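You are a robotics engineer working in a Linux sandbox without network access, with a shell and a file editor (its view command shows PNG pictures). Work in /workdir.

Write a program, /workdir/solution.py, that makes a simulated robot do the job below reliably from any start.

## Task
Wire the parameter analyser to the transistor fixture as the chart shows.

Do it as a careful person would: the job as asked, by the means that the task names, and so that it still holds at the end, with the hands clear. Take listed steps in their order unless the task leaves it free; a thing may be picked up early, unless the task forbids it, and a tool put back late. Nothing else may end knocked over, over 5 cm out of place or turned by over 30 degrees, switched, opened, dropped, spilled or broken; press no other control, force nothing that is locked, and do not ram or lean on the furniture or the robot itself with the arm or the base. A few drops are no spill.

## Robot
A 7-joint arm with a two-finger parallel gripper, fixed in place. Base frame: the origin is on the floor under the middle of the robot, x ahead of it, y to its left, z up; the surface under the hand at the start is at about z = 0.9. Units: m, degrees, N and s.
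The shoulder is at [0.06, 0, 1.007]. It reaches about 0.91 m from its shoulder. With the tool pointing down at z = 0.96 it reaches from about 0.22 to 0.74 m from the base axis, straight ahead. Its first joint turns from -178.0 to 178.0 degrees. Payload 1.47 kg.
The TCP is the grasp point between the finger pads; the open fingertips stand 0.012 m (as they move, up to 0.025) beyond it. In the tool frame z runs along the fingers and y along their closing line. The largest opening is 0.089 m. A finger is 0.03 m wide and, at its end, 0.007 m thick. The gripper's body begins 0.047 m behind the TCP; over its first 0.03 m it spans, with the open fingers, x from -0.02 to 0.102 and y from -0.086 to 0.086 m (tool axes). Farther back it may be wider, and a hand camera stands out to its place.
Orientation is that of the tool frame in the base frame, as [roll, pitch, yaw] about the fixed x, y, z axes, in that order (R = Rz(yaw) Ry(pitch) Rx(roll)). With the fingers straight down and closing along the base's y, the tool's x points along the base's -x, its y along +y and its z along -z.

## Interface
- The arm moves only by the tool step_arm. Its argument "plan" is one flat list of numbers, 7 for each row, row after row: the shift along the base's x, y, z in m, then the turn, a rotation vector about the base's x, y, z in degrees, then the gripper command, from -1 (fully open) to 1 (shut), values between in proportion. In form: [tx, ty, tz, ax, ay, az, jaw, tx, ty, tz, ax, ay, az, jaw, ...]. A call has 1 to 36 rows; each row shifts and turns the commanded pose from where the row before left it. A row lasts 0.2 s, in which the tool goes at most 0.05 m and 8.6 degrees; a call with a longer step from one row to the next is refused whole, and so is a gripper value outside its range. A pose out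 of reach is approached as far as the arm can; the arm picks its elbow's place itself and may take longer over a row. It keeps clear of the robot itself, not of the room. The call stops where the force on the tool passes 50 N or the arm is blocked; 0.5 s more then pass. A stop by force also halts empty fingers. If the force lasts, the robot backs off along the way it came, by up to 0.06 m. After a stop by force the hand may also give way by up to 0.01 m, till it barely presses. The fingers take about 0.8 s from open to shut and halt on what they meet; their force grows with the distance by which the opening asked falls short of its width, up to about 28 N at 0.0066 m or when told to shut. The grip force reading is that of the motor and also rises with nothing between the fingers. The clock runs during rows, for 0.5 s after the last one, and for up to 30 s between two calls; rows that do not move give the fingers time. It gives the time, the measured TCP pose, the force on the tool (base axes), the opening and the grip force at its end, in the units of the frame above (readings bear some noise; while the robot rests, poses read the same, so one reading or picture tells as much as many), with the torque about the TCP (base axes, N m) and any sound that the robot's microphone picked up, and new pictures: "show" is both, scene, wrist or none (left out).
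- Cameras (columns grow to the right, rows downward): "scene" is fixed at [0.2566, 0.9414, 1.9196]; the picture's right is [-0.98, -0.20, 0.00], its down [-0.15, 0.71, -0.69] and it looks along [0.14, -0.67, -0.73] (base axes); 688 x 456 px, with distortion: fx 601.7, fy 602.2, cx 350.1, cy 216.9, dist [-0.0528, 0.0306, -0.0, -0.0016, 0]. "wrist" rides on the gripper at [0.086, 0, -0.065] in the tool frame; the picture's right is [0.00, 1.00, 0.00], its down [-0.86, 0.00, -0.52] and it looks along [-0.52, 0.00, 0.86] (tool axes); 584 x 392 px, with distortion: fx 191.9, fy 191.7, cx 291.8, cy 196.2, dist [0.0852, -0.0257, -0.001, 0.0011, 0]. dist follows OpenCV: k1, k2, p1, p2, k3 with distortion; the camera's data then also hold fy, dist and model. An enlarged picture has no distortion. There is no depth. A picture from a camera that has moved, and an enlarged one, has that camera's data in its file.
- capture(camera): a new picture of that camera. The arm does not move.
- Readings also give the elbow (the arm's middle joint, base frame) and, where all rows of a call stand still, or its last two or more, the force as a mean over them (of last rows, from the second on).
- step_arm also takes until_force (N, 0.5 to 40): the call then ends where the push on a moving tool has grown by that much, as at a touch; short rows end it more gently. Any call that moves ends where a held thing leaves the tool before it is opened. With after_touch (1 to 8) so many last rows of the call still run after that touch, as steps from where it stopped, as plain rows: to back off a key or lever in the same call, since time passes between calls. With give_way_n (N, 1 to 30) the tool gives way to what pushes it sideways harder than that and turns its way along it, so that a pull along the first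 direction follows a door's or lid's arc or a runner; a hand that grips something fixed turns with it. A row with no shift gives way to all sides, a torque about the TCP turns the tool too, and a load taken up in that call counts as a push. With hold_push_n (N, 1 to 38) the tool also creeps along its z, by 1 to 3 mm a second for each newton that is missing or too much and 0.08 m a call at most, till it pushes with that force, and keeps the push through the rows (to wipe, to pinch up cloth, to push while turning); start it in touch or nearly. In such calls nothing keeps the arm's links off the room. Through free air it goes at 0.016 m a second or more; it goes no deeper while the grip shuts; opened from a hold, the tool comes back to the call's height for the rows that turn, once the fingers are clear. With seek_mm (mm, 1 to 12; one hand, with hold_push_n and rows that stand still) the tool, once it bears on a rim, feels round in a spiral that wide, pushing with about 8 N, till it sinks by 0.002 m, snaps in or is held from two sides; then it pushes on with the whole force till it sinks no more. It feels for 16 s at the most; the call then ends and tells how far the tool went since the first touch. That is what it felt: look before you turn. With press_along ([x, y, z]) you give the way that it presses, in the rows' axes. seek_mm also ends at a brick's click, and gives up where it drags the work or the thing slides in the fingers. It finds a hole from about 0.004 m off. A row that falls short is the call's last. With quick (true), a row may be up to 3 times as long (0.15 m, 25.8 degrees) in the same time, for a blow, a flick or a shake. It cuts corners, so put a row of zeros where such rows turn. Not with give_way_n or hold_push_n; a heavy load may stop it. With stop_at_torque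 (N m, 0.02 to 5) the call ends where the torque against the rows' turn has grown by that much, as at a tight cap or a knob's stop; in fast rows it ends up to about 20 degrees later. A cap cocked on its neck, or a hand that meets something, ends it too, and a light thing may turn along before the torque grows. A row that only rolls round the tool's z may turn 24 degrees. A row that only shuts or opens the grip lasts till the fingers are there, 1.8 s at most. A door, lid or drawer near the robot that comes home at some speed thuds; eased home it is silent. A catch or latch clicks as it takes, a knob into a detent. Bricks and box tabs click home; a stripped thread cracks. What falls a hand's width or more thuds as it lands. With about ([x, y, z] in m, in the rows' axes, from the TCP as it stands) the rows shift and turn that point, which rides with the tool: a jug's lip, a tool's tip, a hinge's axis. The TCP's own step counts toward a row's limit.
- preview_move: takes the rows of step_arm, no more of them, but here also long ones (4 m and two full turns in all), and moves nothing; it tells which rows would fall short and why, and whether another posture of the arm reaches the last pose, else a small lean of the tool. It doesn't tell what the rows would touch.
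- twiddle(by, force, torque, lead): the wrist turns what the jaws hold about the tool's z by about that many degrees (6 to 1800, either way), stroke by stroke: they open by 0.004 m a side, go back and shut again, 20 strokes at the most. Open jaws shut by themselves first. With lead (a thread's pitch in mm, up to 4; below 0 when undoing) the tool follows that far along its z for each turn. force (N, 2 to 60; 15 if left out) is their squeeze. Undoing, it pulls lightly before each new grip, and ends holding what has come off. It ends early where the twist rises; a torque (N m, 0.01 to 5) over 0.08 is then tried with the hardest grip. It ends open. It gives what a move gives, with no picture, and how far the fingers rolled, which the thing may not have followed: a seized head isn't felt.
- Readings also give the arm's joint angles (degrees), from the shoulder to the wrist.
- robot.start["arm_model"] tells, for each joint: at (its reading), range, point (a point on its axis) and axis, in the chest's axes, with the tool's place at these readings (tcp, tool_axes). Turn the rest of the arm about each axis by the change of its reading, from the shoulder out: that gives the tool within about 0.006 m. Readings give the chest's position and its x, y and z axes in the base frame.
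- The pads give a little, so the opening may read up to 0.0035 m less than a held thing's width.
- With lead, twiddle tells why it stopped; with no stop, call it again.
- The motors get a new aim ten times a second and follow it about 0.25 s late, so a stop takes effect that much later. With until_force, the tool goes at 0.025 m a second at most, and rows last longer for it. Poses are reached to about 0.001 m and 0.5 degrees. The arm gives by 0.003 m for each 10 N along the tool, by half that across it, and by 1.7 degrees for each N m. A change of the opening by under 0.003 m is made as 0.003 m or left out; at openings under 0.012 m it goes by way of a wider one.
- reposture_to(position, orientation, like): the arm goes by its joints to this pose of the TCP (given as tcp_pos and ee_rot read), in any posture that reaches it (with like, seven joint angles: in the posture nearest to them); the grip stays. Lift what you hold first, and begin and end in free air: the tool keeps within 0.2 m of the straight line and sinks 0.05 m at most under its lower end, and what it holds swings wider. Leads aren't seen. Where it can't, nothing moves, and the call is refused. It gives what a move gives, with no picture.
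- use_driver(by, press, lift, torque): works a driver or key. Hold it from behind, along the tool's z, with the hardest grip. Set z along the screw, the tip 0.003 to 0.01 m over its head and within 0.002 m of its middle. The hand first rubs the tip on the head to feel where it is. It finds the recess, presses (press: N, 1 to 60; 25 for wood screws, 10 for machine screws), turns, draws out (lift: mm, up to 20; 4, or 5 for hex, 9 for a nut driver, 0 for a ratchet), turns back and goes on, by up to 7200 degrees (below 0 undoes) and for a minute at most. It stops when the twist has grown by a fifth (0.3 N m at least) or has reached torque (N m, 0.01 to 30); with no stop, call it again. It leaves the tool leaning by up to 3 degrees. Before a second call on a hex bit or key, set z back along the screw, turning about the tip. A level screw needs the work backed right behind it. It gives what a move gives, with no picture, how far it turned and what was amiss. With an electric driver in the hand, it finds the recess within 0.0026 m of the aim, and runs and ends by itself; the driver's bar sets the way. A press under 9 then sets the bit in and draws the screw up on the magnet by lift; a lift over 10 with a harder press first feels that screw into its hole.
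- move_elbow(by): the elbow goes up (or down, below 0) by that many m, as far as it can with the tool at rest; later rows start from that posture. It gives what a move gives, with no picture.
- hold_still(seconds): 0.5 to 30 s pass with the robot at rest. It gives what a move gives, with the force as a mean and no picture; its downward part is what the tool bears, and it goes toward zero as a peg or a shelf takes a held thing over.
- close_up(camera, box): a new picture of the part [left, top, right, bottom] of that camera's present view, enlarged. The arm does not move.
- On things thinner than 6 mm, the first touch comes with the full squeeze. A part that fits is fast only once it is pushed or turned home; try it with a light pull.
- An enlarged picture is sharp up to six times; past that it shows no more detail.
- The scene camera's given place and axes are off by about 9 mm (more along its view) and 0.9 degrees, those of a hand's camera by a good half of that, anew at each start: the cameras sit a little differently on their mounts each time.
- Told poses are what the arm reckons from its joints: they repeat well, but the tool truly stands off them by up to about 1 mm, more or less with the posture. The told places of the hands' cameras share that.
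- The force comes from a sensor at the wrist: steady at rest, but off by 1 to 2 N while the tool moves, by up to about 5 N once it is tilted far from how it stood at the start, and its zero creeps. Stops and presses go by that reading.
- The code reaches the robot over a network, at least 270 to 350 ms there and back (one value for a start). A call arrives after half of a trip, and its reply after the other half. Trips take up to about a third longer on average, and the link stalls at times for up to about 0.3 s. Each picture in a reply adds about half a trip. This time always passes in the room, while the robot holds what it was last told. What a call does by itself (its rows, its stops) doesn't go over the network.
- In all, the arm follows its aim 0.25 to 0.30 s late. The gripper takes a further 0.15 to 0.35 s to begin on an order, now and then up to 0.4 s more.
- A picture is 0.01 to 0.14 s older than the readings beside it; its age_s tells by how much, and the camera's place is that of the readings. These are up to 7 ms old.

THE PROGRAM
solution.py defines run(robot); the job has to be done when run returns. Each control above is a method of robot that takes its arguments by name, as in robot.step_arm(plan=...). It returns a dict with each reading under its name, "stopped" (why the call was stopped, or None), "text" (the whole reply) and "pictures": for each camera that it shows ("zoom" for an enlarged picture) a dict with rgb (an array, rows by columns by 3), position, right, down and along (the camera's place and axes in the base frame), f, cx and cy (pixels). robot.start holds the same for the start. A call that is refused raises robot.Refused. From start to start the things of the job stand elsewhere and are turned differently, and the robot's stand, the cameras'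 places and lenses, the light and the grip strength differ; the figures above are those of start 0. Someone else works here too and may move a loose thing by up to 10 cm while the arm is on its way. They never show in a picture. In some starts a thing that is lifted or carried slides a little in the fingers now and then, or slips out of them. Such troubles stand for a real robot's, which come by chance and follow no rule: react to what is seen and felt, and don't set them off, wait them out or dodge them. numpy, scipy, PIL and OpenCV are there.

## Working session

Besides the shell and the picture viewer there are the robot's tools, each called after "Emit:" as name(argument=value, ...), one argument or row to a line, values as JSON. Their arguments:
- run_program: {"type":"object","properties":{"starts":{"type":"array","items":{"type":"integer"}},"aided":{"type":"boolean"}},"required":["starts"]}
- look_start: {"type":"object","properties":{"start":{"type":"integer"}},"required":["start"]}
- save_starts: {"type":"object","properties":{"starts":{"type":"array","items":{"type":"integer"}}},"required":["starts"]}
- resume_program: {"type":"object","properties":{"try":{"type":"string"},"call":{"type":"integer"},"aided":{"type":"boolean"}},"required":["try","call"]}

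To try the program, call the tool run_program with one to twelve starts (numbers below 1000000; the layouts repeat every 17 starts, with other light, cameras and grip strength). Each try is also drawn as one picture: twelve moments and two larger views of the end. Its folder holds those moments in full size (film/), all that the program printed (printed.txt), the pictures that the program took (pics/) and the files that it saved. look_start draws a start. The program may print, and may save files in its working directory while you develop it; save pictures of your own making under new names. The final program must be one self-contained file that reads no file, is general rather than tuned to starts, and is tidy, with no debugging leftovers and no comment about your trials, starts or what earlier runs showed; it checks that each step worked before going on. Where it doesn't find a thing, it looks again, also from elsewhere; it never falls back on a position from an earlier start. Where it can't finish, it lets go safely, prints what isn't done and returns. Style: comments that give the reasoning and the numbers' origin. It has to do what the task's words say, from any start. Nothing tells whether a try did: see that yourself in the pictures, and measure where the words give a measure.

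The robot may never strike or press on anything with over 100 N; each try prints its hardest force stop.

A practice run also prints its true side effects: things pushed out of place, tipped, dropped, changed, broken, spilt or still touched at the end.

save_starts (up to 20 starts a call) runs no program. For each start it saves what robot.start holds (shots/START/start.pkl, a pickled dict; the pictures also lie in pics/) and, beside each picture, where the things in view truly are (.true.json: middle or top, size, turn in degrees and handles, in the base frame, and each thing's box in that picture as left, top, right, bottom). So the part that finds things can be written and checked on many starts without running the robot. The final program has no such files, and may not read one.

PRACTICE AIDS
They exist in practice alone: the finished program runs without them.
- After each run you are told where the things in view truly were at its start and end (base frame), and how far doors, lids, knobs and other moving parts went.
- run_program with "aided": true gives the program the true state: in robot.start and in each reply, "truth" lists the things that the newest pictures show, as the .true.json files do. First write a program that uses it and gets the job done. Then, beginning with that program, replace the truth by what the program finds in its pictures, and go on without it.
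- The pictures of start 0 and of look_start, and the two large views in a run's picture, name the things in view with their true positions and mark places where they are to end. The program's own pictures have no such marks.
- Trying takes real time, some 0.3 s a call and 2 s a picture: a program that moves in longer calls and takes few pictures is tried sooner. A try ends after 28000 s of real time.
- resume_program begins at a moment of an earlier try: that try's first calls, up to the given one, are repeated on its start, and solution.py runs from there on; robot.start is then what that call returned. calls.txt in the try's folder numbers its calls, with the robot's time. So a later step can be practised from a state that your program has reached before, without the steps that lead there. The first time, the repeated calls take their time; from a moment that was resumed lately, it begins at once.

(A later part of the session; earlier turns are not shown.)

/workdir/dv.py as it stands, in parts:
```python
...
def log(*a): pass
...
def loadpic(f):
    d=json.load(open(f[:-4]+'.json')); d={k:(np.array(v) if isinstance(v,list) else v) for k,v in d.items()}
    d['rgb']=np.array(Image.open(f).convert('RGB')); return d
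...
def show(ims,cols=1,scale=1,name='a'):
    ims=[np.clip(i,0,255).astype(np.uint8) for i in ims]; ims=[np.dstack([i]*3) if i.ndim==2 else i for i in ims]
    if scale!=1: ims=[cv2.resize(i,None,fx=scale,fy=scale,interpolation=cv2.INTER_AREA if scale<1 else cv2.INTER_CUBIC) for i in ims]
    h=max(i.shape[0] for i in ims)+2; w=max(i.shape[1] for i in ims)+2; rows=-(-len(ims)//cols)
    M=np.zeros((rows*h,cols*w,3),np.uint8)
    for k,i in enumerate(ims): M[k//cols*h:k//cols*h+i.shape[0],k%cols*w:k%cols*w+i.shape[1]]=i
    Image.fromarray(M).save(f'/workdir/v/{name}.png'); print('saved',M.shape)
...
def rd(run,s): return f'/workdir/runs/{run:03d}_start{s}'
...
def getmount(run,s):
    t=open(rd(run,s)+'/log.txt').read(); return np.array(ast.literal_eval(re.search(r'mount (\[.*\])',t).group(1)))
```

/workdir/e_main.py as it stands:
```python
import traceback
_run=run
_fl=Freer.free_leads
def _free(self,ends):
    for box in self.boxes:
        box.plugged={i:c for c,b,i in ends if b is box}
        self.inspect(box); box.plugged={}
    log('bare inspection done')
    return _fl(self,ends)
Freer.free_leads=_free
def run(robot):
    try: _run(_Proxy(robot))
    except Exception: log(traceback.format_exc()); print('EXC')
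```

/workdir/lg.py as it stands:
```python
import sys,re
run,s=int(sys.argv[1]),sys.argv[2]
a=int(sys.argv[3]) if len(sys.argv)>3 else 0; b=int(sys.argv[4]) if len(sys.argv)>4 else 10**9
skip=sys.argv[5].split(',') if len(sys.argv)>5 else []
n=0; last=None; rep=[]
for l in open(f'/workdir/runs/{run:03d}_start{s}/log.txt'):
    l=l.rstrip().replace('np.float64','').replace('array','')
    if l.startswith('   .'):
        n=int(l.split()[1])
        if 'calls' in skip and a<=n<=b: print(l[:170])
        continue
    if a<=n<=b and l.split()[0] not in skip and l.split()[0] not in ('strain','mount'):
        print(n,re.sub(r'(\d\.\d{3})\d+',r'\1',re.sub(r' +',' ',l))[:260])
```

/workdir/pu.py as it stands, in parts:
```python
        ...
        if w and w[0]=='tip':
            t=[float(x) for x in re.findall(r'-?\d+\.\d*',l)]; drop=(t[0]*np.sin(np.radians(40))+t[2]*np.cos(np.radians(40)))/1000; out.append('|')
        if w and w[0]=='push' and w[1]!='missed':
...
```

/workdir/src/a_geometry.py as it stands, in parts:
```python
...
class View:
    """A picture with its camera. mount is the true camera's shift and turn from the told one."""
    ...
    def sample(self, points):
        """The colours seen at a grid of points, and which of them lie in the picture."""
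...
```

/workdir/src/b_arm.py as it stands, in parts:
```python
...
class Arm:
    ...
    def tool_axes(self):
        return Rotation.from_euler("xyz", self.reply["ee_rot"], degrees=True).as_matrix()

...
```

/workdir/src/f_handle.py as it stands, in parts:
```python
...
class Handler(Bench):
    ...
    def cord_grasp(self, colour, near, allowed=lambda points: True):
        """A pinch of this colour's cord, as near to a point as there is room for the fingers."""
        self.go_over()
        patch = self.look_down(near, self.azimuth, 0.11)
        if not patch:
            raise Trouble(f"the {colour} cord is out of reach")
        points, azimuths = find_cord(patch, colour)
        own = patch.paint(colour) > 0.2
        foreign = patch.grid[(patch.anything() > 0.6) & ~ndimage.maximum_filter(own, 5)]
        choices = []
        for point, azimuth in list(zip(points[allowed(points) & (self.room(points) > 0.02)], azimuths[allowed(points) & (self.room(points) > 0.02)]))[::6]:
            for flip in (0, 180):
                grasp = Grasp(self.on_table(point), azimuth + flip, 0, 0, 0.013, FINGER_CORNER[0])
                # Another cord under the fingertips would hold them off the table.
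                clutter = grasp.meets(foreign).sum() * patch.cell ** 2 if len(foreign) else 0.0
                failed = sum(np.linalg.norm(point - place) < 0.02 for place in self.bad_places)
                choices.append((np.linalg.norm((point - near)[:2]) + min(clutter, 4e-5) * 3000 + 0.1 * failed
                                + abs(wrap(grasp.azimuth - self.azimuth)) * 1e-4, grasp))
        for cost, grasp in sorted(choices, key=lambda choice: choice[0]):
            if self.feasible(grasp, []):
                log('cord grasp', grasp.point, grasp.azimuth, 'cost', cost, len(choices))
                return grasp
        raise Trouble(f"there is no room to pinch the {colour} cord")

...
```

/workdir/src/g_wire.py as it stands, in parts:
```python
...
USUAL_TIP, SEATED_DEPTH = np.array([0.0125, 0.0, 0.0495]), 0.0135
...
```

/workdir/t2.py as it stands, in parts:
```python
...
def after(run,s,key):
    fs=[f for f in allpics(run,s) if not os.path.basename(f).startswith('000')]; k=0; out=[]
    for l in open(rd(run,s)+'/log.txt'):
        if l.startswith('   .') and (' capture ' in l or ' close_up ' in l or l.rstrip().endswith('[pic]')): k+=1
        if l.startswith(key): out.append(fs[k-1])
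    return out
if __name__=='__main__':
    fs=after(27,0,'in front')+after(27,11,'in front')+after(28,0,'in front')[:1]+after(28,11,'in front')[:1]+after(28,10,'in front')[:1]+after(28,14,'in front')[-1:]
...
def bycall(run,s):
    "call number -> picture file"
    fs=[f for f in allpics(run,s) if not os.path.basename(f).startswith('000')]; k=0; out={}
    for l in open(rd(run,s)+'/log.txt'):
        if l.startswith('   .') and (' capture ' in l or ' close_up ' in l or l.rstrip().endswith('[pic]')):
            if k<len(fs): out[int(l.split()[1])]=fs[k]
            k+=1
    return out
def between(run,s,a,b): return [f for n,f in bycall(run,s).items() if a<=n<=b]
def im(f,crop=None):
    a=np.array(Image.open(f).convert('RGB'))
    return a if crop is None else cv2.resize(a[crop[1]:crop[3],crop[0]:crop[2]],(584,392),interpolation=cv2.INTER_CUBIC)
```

```bash
cd /workdir && cat > t8.py <<'EOF'
from t2 import *
ims=[]
for s,a,b in ((30,547,563),(31,536,548),(22,332,355),(28,453,473)):
    fs=between(32,s,a,b); print([os.path.basename(f) for f in fs])
    ims+=[im(fs[0],(130,20,490,262)),im(fs[2]),im(fs[-1])]
show(ims,3,0.8)
EOF
python3 t8.py; for x in "30 547 580" "31 536 578" "22 332 403" "28 453 473"; do python3 lg.py 32 $x push,===== | sed 's/there is no room to pinch the//; s/(\[/[/g; s/\])/]/g' | cut -c1-170 | head -8; echo; done
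```

```text
['606_wrist.png', '607_zoom.png', '610_zoom.png', '614_zoom.png', '619_zoom.png']
['595_wrist.png', '596_zoom.png', '599_zoom.png', '604_zoom.png']
['381_wrist.png', '382_zoom.png', '387_wrist.png', '388_zoom.png', '392_wrist.png', '393_zoom.png', '397_zoom.png', '401_wrist.png']
['508_wrist.png', '509_zoom.png', '512_zoom.png', '517_zoom.png', '521_zoom.png', '526_zoom.png']
saved (1264, 1407, 3)
551 rough [([ 0.568, -0.051, 0.906], (-86.3), 0.63), ([0.609, 0.025, 0.906], (173.7), 0.59)]
554 close []
558 close [([ 0.656, -0.003, 0.908], (2.2), 0.65)]
558 others [('white', [0.657, 0.021, 0.908], (10.7), 0.76), ('white', [0.618, 0.019, 0.908], (173.7), 0.67)]
558 relocate to [0.475 0.124 0.900] swing 0.0 failures 0
563 TROUBLE  black cord
568 rough [([ 0.568, -0.051, 0.906], (-86.3), 0.61), ([0.609, 0.025, 0.906], (172.2), 0.59)]
571 close []

540 rough [([0.779, 0.018, 0.906], (1.3), 0.73), ([0.718, 0.017, 0.906], (173.8), 0.72), ([0.493, 0.271, 0.906], (88.3), 0.68), ([0.747, 0.017, 0.906], (-170.2), 0.63)]
543 close [([0.781, 0.071, 0.907], (84.3), 0.7)]
543 others []
543 relocate to [ 0.523 -0.040 0.899] swing 0.0 failures 0
548 TROUBLE  black cord
553 rough [([0.721 , 0.017, 0.906], (-178.7), 0.75), ([0.780, 0.019, 0.906], (1.3), 0.73), ([0.493, 0.271, 0.906], (88.3), 0.69), ([0.746, 0.017, 0.906], (-170.2), 0.64)]
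556 close []
560 close [([0.781, 0.073, 0.907], (84.3), 0.68), ([0.781, 0.038, 0.907], (-85.7), 0.63)]

336 rough [([0.229, 0.124, 0.906], (-6.5), 0.54)]
336 close []
341 rough [([0.229, 0.124, 0.906], (-6.5), 0.54)]
341 close []
346 rough [([0.199, 0.091, 0.906], (-159.5), 0.55), ([0.235 , 0.093, 0.906], (93.5), 0.53)]
346 close []
350 close [([0.234, 0.048, 0.908], (-93.5), 0.85)]
350 others []

457 rough [([0.506, 0.282 , 0.906], (92.0), 0.77), ([0.680, 0.012, 0.906], (-158.0), 0.68), ([0.772, 0.021, 0.906], (-168.0), 0.56), ([0.702, 0.019, 0.906], (15.0), 0.55)
460 close []
464 close []
468 close [([0.784 , 0.074, 0.908], (83.5), 0.66)]
468 others []
468 relocate to [ 0.524 -0.072 0.900] swing 0.0 failures 0
473 TROUBLE  black cord
```

View /workdir/v/a.png

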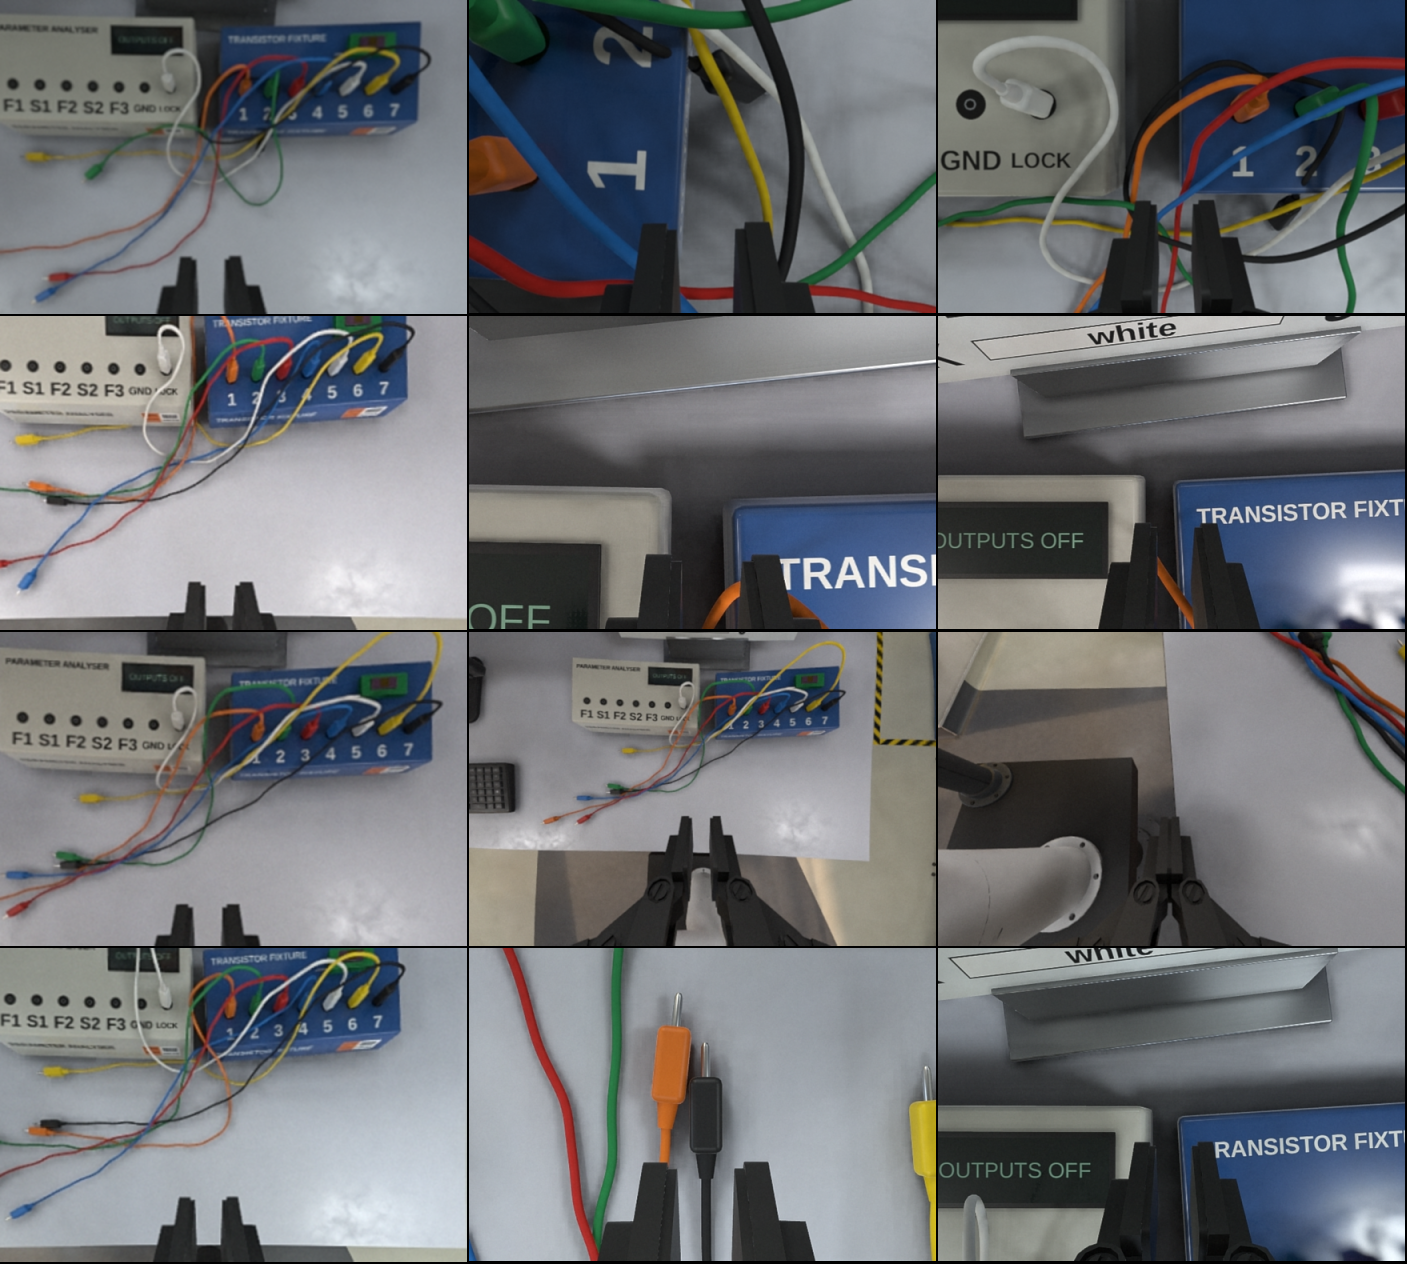

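```bash
cd /workdir && cat > t8.py <<'EOF'
from t2 import *
ims=[]
for s,a,b in ((30,72,137),(31,42,114),(28,490,563),(32,481,558),(29,711,795)):
    fs=between(32,s,a,b)[2:]; z=[f for f in fs if 'zoom' in f]
    ims+=[im(f) for f in z[-4:]]
show(ims,4,0.62)
EOF
python3 t8.py; python3 lg.py 32 30 72 137 rough,others,close,take,landed,width | cut -c1-250
```

```text
saved (1220, 1456, 3)
72 ===== green fixture 1
83 tip [12.342 -0. 48.335]
86 hover score 0.33 off 2.2 3.0
96 push stuck touch 0.996 0.1:2.0(1,0.5) 0.5:6.9(2,0.4) 3.4:5.7(0,0.2) 3.9:8.5(1,0.5) 4.4:11.0(2,0.1) 5.1:13.6(2,0.3) 6.0:17.6(4,0.5) 6.4:19.7(3,0.4)
110 push stuck touch 0.993 0.0:3.7(2,0.3) 0.1:9.4(5,0.4) 0.1:10.7(2,0.5) 0.2:15.1(3,0.4) 0.2:18.4(2,0.5) 1.4:20.1(4,0.3) 1.4:22.1(1,0.5)
125 push stuck touch 0.993 0.0:3.8(2,0.3) 0.1:9.5(6,0.3) 0.2:11.2(3,0.3) 0.4:15.5(3,0.4) 0.3:18.4(2,0.7) 0.4:21.1(1,0.3) 1.2:23.0(2,0.7) 1.5:27.2(3,0.2)
137 TROUBLE the plug did not go into the fixture: stuck
```

View /workdir/v/a.png

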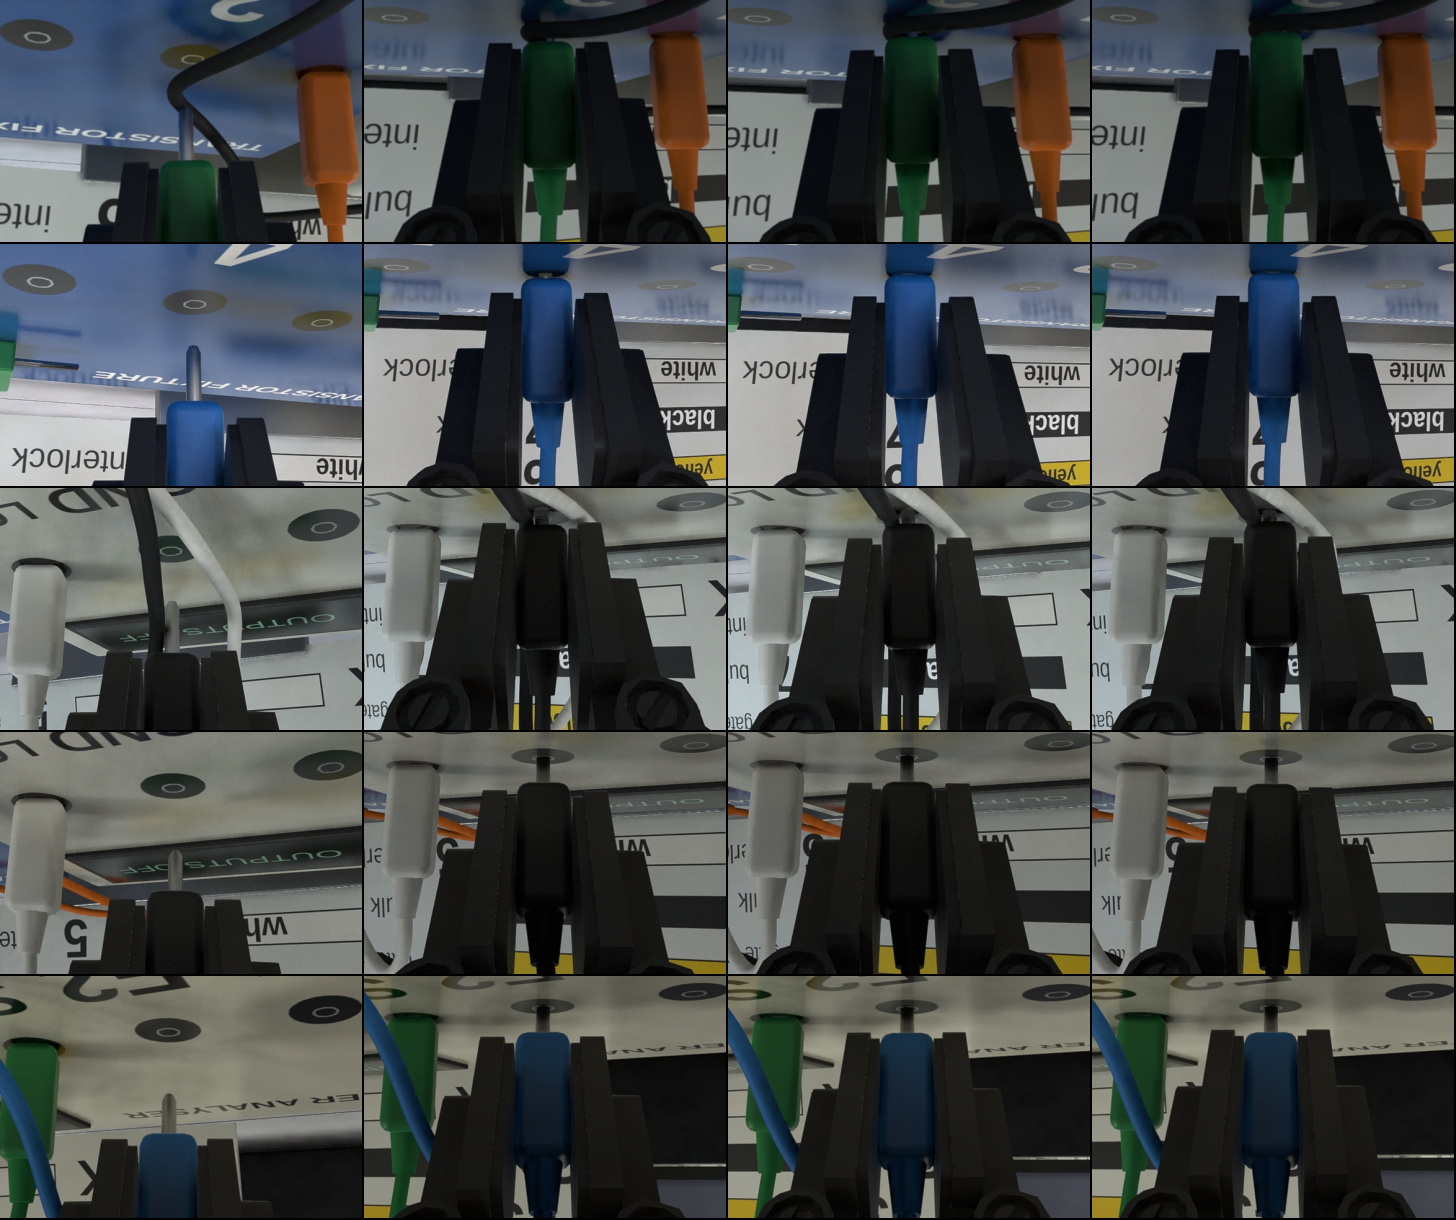

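```bash
cd /workdir && cat > ih.py <<'EOF'
from t2 import *
def hovers(run,s):
    "per insertion: dict(call,title,tip,grasp pic,hover pic,results)"
    pc=bycall(run,s); out=[]; n=0; title=None
    for l in open(rd(run,s)+'/log.txt'):
        w=l.split()
        if not w: continue
        if w[0]=='.': n=int(w[1]); continue
        if w[0]=='=====': title=w[1:]
        if w[0]=='tip': cur=dict(s=s,call=n,title=title,tip=np.array([float(x) for x in re.findall(r'-?\d+\.\d*',l)])/1000,grasp=pc[n],res='',push=[])
        if w[0]=='hover': cur['hover']=pc[n]; cur['hscore']=float(w[2]); out.append(cur)
        if w[0]=='push': cur['res']+={'missed':'m','stuck':'s','seated':'E'}[w[1]]; cur['push'].append(l)
    return out
AX=np.array([np.sin(np.radians(40)),0,np.cos(np.radians(40))])
def inhand(f,mount,cell=0.00025):
    v=View(loadpic(f),mount)
    g=USUAL_TIP+AX*np.arange(0.012,-0.056,-cell)[:,None,None]+np.array([0,1.,0])*np.arange(-0.014,0.014,cell)[None,:,None]
    return v.sample(v.tcp+g@v.tool_axes.T)[0]
if __name__=='__main__':
    ims=[]
    for s in (29,):
        m=getmount(32,s); H=hovers(32,s)[:20]
        for key in ('grasp','hover'):
            for h in H:
                a=np.clip(inhand(h[key],m)*1.5,0,255).astype(np.uint8); cv2.line(a,(0,48),(20,48),(255,0,255)); cv2.putText(a,h['res'][:8],(2,265),0,0.45,(255,255,255)); cv2.putText(a,str(h['call']),(2,12),0,0.45,(255,0,255)); ims.append(a)
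    show(ims[:10]+ims[20:30]+ims[10:20]+ims[30:],10,1.1)
EOF
python3 ih.py
```

```text
saved (1204, 1250, 3)
```

View /workdir/v/a.png

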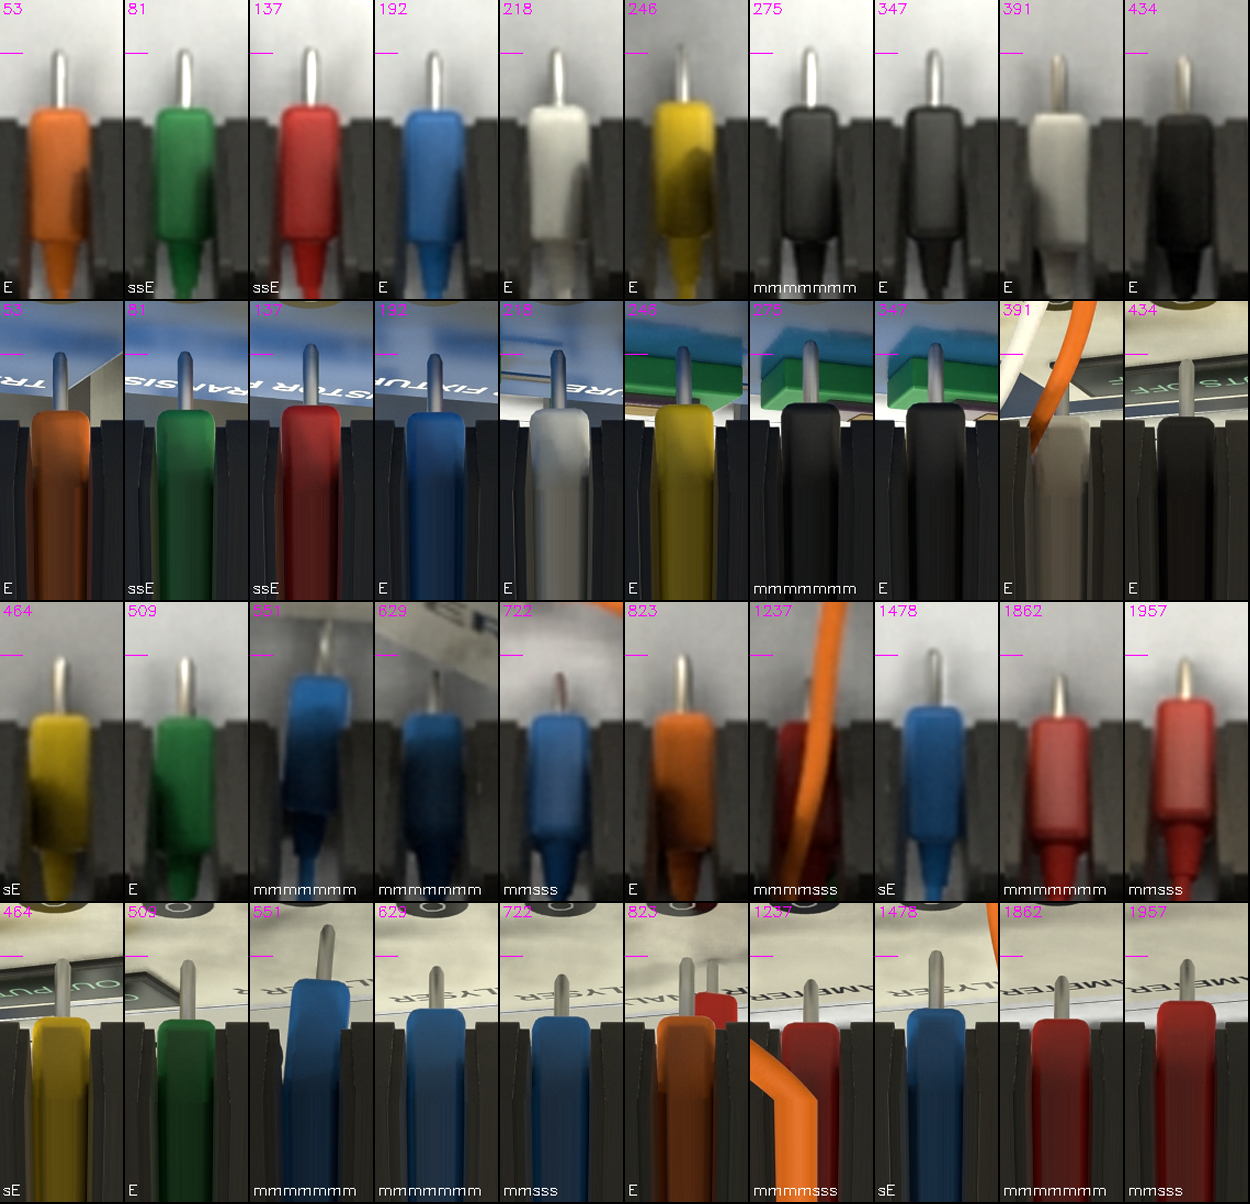

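```bash
cd /workdir; wc -l src/*.py e_main.py; cat mk.sh; cat src/a_geometry.py src/b_arm.py
```

```text
  131 src/a_geometry.py
  204 src/b_arm.py
  183 src/c_boxes.py
  123 src/d_bench.py
   27 src/dev.py
  151 src/e_plugs.py
  271 src/f_handle.py
  170 src/g_wire.py
  179 src/h_free.py
  122 src/i_chart.py
   33 src/j_main.py
   13 e_main.py
 1607 total
#!/bin/sh
# usage: mk.sh [experiment.py]  (dev build) ; mk.sh final
cd /workdir
if [ "$1" = final ]; then cat src/[a-z]_*.py > solution.py; else cat src/[a-z]_*.py src/dev.py $1 > solution.py; fi
python3 -m py_compile solution.py && wc -l solution.py
"""Wire the parameter analyser to the transistor fixture as the wiring chart shows."""
from itertools import product

import cv2
import numpy as np
from scipy import ndimage
from scipy.optimize import least_squares, linear_sum_assignment
from scipy.spatial.transform import Rotation

UP = np.array([0.0, 0.0, 1.0])
MAX_OPENING = 0.089


class Trouble(Exception):
    """A step did not work; the text says which."""


# ---------------------------------------------------------------- geometry

def heading(azimuth):
    """The level unit vector at this azimuth (degrees from the base's x)."""
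    return np.array([np.cos(np.radians(azimuth)), np.sin(np.radians(azimuth)), 0.0])


def azimuth_of(vector):
    return float(np.degrees(np.arctan2(vector[1], vector[0])))


def wrap(angle):
    return (angle + 180.0) % 360.0 - 180.0


def turn(axis, angle):
    return Rotation.from_rotvec(np.asarray(axis, float) * angle, degrees=True).as_matrix()


def lean(azimuth, tilt):
    """Tool axes with the camera's side toward the azimuth and the fingers tilted that way."""
    a, t = heading(azimuth), np.radians(tilt)
    z = a * np.sin(t) - UP * np.cos(t)
    x = a * np.cos(t) + UP * np.sin(t)
    return np.column_stack([x, np.cross(z, x), z])


def level_grid(centre, azimuth, half_length, half_width, cell):
    """Points of a level patch, laid out as seen from above with the azimuth at the top."""
    rows, columns = (int(round(h / cell)) for h in (half_length, half_width))
    ahead = -cell * np.arange(-rows, rows + 1)[:, None, None]
    left = -cell * np.arange(-columns, columns + 1)[None, :, None]
    return centre + ahead * heading(azimuth) + left * heading(azimuth + 90)


def grid_point(grid, row, column):
    return grid[0, 0] + row * (grid[1, 0] - grid[0, 0]) + column * (grid[0, 1] - grid[0, 0])


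def peak(score):
    """Row, column (to a part of a cell, by a parabola) and value of a map's highest point."""
    i, j = np.unravel_index(np.argmax(score), score.shape)

    def offset(line, k):
        if not 0 < k < len(line) - 1:
            return 0.0
        bend = line[k - 1] - 2 * line[k] + line[k + 1]
        return 0.5 * (line[k - 1] - line[k + 1]) / bend if bend < 0 else 0.0

    return i + offset(score[:, j], i), j + offset(score[i], j), float(score[i, j])


def correlate(image, template, mask=None):
    """Normalised correlation; flat places, where it is undefined, count as no match."""
    score = cv2.matchTemplate(np.float32(image), np.float32(template), cv2.TM_CCOEFF_NORMED,
                              mask=None if mask is None else np.float32(mask))
    return np.where(np.abs(np.nan_to_num(score, nan=9.0)) <= 1.001, score, 0.0)


# ---------------------------------------------------------------- cameras

# The hand camera's place and axes (right, down, along) in the tool frame, from the data sheet.
CAMERA_PLACE = np.array([0.0861, 0.0, -0.0655])
CAMERA_SQUINT = 31.12
CAMERA_AXES = turn([0, 1, 0], -CAMERA_SQUINT) @ turn(UP, 90)


class View:
    """A picture with its camera. mount is the true camera's shift and turn from the told one."""

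    def __init__(self, picture, mount=np.zeros(6)):
        self.picture = picture
        self.rgb = picture["rgb"]
        self.focal = np.array([picture["f"], picture.get("fy", picture["f"])])
        self.middle = np.array([picture["cx"], picture["cy"]])
        self.dist = np.array(picture.get("dist", np.zeros(5)), float)
        told = np.column_stack([picture["right"], picture["down"], picture["along"]])
        told = Rotation.from_matrix(told).as_matrix()
        self.place = picture["position"] + told @ mount[:3]
        self.axes = told @ Rotation.from_rotvec(mount[3:]).as_matrix()
        # The told camera pose is steadier than the TCP reading, so it serves as the tool's pose.
        self.tool_axes = told @ CAMERA_AXES.T
        self.tcp = picture["position"] - self.tool_axes @ CAMERA_PLACE

    def project(self, points):
        local = (np.asarray(points) - self.place) @ self.axes
        depth = np.maximum(local[..., 2], 1e-6)
        x, y = local[..., 0] / depth, local[..., 1] / depth
        k1, k2, p1, p2, _ = self.dist
        r2 = x * x + y * y
        scale = 1 + k1 * r2 + k2 * r2 * r2
        bent = np.stack([x * scale + 2 * p1 * x * y + p2 * (r2 + 2 * x * x),
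                         y * scale + p1 * (r2 + 2 * y * y) + 2 * p2 * x * y], -1)
        # Beyond the picture's corners the distortion polynomial folds back.
        return np.where((r2 < 3.2)[..., None], bent * self.focal + self.middle, -1000.0)

    def ray(self, pixel):
        flat = (np.asarray(pixel, float) - self.middle) / self.focal
        x, y = cv2.undistortPoints(flat.reshape(1, 1, 2), np.eye(3), self.dist).ravel()
        return self.axes @ np.array([x, y, 1.0])

    def on_plane(self, pixel, point, normal=UP):
        ray = self.ray(pixel)
        return self.place + ray * ((point - self.place) @ normal) / (ray @ normal)

    def sample(self, points):
        """The colours seen at a grid of points, and which of them lie in the picture."""
        pixels = np.float32(self.project(points))
        limit = np.array(self.rgb.shape[1::-1]) - 2
        colours = cv2.remap(self.rgb, pixels[..., 0], pixels[..., 1], cv2.INTER_CUBIC,
                            borderMode=cv2.BORDER_REPLICATE)
        return np.float32(colours), ((pixels >= 1) & (pixels <= limit)).all(-1)


# ---------------------------------------------------------------- the arm

class Arm:
    """Moves the tool through absolute poses; keeps the commanded pose, which the rows shift."""

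    def __init__(self, robot):
        self.robot = robot
        self.reply = robot.start
        self.lens = robot.start["pictures"]["wrist"]
        self.mount = np.zeros(6)
        self.opening = robot.start["gripper_width"]
        self.heard = ""
        self.take_reading()

    def take_reading(self):
        self.place, self.axes = self.tcp, self.tool_axes

    @property
    def tcp(self):
        return np.array(self.reply["tcp_pos"])

    @property
    def tool_axes(self):
        return Rotation.from_euler("xyz", self.reply["ee_rot"], degrees=True).as_matrix()

    @property
    def force(self):
        return np.array(self.reply["wrist_force"])

    @property
    def width(self):
        return self.reply["gripper_width"]

    @property
    def joints(self):
        return np.array(self.reply["joint angles"])

    def send(self, rows, **options):
        """Run rows of (shift, turn); True if they all ran."""
        jaw = float(np.clip(1 - 2 * self.opening / MAX_OPENING, -1, 1))
        for first in range(0, len(rows), 36):
            part = rows[first:first + 36]
            plan = [float(number) for row in part for number in (*row, jaw)]
            self.reply = self.robot.step_arm(plan=plan, **options)
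            self.heard += str(self.reply.get("heard") or "")
            for row in part:
                self.place = self.place + row[:3]
                self.axes = Rotation.from_rotvec(row[3:], degrees=True).as_matrix() @ self.axes
            # Rows that fall short are not reported as a stop, but leave the tool elsewhere too.
            if self.reply["stopped"] or "out of reach" in self.reply["text"] or np.linalg.norm(self.tcp - self.place) > 0.04:
                self.take_reading()
                return False
        return True

    def move(self, *poses, step=0.04, **options):
        """Go straight from pose to pose (place, axes); True if nothing stopped the arm."""
        rows, place, axes = [], self.place, self.axes
        for next_place, next_axes in poses:
            shift = next_place - place
            rotation = Rotation.from_matrix(next_axes @ axes.T).as_rotvec(degrees=True)
            count = int(np.ceil(max(np.linalg.norm(shift) / step, np.linalg.norm(rotation) / 8, 1)))
            rows += [np.r_[shift, rotation] / count] * count
            place, axes = next_place, next_axes
        return self.send(rows, **options)

    def shift(self, by, **options):
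        return self.move((self.place + by, self.axes), **options)

    def grip(self, opening, **options):
        self.opening = opening
        self.send([np.zeros(6)], **options)

    def reposture(self, place, axes, joints):
        """Go by the joints, which also undoes any twisted posture; True if the arm could."""
        angles = Rotation.from_matrix(axes).as_euler("xyz", degrees=True)
        try:
            self.reply = self.robot.reposture_to(position=[float(v) for v in place],
                                                 orientation=[float(v) for v in angles],
                                                 like=[float(v) for v in joints])
        except self.robot.Refused:
            return False
        self.take_reading()
        return not self.reply["stopped"]

    def look(self):
        return View(self.robot.capture(camera="wrist")["pictures"]["wrist"], self.mount)

    def expected_view(self):
        """The hand camera as it stands now, for aiming a close-up."""
        right, down, along = (self.tool_axes @ CAMERA_AXES).T
        place = self.tcp + self.tool_axes @ CAMERA_PLACE
        return View(dict(self.lens, position=place, right=right, down=down, along=along), self.mount)

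    def look_at(self, points):
        """A close-up that holds these points, at most six times enlarged (no sharper beyond)."""
        pixels = self.expected_view().project(np.reshape(points, (-1, 3)))
        size = np.array(self.lens["rgb"].shape[1::-1], float)
        low, high = np.clip(pixels.min(0), 0, size), np.clip(pixels.max(0), 0, size)
        half = size / 2 * max(((high - low) / size).max(), 1 / 6)
        middle = np.clip((low + high) / 2, half, size - half)
        box = [int(round(v)) for v in (*(middle - half), *(middle + half))]
        return View(self.robot.close_up(camera="wrist", box=box)["pictures"]["zoom"], self.mount)


def camera_pose(place, azimuth, tilt):
    """The tool pose that puts the hand camera here, looking tilt degrees from straight down."""
    axes = lean(azimuth, tilt + CAMERA_SQUINT)
    return place - axes @ CAMERA_PLACE, axes


def hand_blocks(opening):
    """The hand as blocks (x, y and z ranges in the tool frame), measured from pictures of it."""
    w = opening / 2
    finger = [(-0.016, 0.016, w, w + 0.007, -0.021, 0.024),
              (-0.008, 0.008, w, w + 0.014, -0.021, 0.013),
              (-0.014, 0.014, w, w + 0.018, -0.030, -0.016),
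              (-0.007, 0.007, w, w + 0.035, -0.046, -0.028),
              (-0.008, 0.008, w, w + 0.053, -0.068, -0.042)]
    body = [(-0.025, 0.025, -0.053, 0.053, -0.080, -0.047),
            (-0.038, 0.038, -0.053, 0.053, -0.155, -0.080),
            (-0.058, -0.035, -0.013, 0.013, -0.126, -0.086),
            (0.020, 0.102, -0.020, 0.020, -0.095, -0.050),
            (-0.050, 0.050, -0.050, 0.050, -0.300, -0.155)]
    return finger + [(x0, x1, -y1, -y0, z0, z1) for x0, x1, y0, y1, z0, z1 in finger] + body


def block_points(block, spacing):
    spans = [np.linspace(low, high, int((high - low) / spacing) + 2) for low, high in np.reshape(block, (3, 2))]
    return np.stack(np.meshgrid(*spans), -1).reshape(-1, 3)


# The camera mast on the robot's own stand, and how far the elbow's middle must keep from it.
MAST, MAST_CLEARANCE = np.array([-0.095, 0.16]), 0.125


class Chain:
    """The arm's joints, to foresee the postures that a path will bring."""

    def __init__(self, start):
        model = start["arm_model"]
        chest, chest_axes = np.array(start["chest position"]), np.array(start["chest axes"]).T
        self.zero, self.limits = np.array(model["at"]), np.array(model["range"])
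        self.points = chest + np.array(model["point"]) @ chest_axes.T
        self.directions = np.array(model["axis"]) @ chest_axes.T
        self.tcp = chest + chest_axes @ model["tcp"]
        self.axes = chest_axes @ np.array(model["tool_axes"]).T

    def forward(self, joints):
        turns = Rotation.from_rotvec(self.directions * (joints - self.zero)[:, None], degrees=True).as_matrix()
        rotation, shift, points, directions = np.eye(3), np.zeros(3), [], []
        for point, direction, own in zip(self.points, self.directions, turns):
            points.append(rotation @ point + shift)
            directions.append(rotation @ direction)
            rotation = rotation @ own
            shift = points[-1] - rotation @ point
        return rotation @ self.tcp + shift, rotation @ self.axes, np.array(points), np.array(directions)

    def reach(self, joints, place, axes):
        """The joints for a pose by the least motion, which is how the arm chooses too; or None."""
        for _ in range(25):
            tcp, tool, points, directions = self.forward(joints)
            error = np.r_[place - tcp, Rotation.from_matrix(axes @ tool.T).as_rotvec()]
            if np.abs(error).max() < 0.001:
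                return joints
            jacobian = np.vstack([np.cross(directions, tcp - points).T, directions.T])
            change = jacobian.T @ np.linalg.solve(jacobian @ jacobian.T + 1e-4 * np.eye(6), error)
            joints = joints + np.degrees(change) * min(1.0, 0.3 / np.abs(change).max())
        return None

    def strain(self, joints, poses, floor):
        """How awkward the way through these poses is: under 1 it is safe, and 0 is easy."""
        worst = 0.0
        for place, axes in poses:
            tcp, tool = self.forward(joints)[:2]
            rotation = Rotation.from_matrix(axes @ tool.T).as_rotvec()
            count = int(max(np.linalg.norm(place - tcp) / 0.06, np.linalg.norm(rotation) / 0.25)) + 1
            for part in np.arange(1, count + 1) / count:
                joints = self.reach(joints, tcp + part * (place - tcp),
                                    Rotation.from_rotvec(part * rotation).as_matrix() @ tool)
                if joints is None:
                    return np.inf
                elbow = self.forward(joints)[2][2:4]
                margin = np.minimum(joints - self.limits[:, 0], self.limits[:, 1] - joints).min()
                worst = max(worst, 1 - (margin - 6) / 24, 1 - (elbow[:, 2].min() - floor - 0.17) / 0.1,
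                            1 - (np.linalg.norm(elbow[:, :2] - MAST, axis=1).min() - MAST_CLEARANCE) / 0.05)
        return worst

    def best_posture(self, poses, floor):
        """The strain and the joints of the best elbow swing to begin these poses with."""
        place, axes = poses[0]
        bearing = azimuth_of(place)
        roll = wrap(bearing - azimuth_of(axes[:, 0]))
        best = (np.inf, None)
        for swing in (0, 25, -25, 50, -50, 80, -80):
            joints = self.reach(np.array([bearing + swing, -30, -swing, 100, 0, 80, roll]), place, axes)
            if joints is not None:
                strain = self.strain(joints, poses, floor) + abs(swing) / 500
                if strain < best[0]:
                    best = (strain, joints)
            if best[0] < 0.25:
                break
        return best
```

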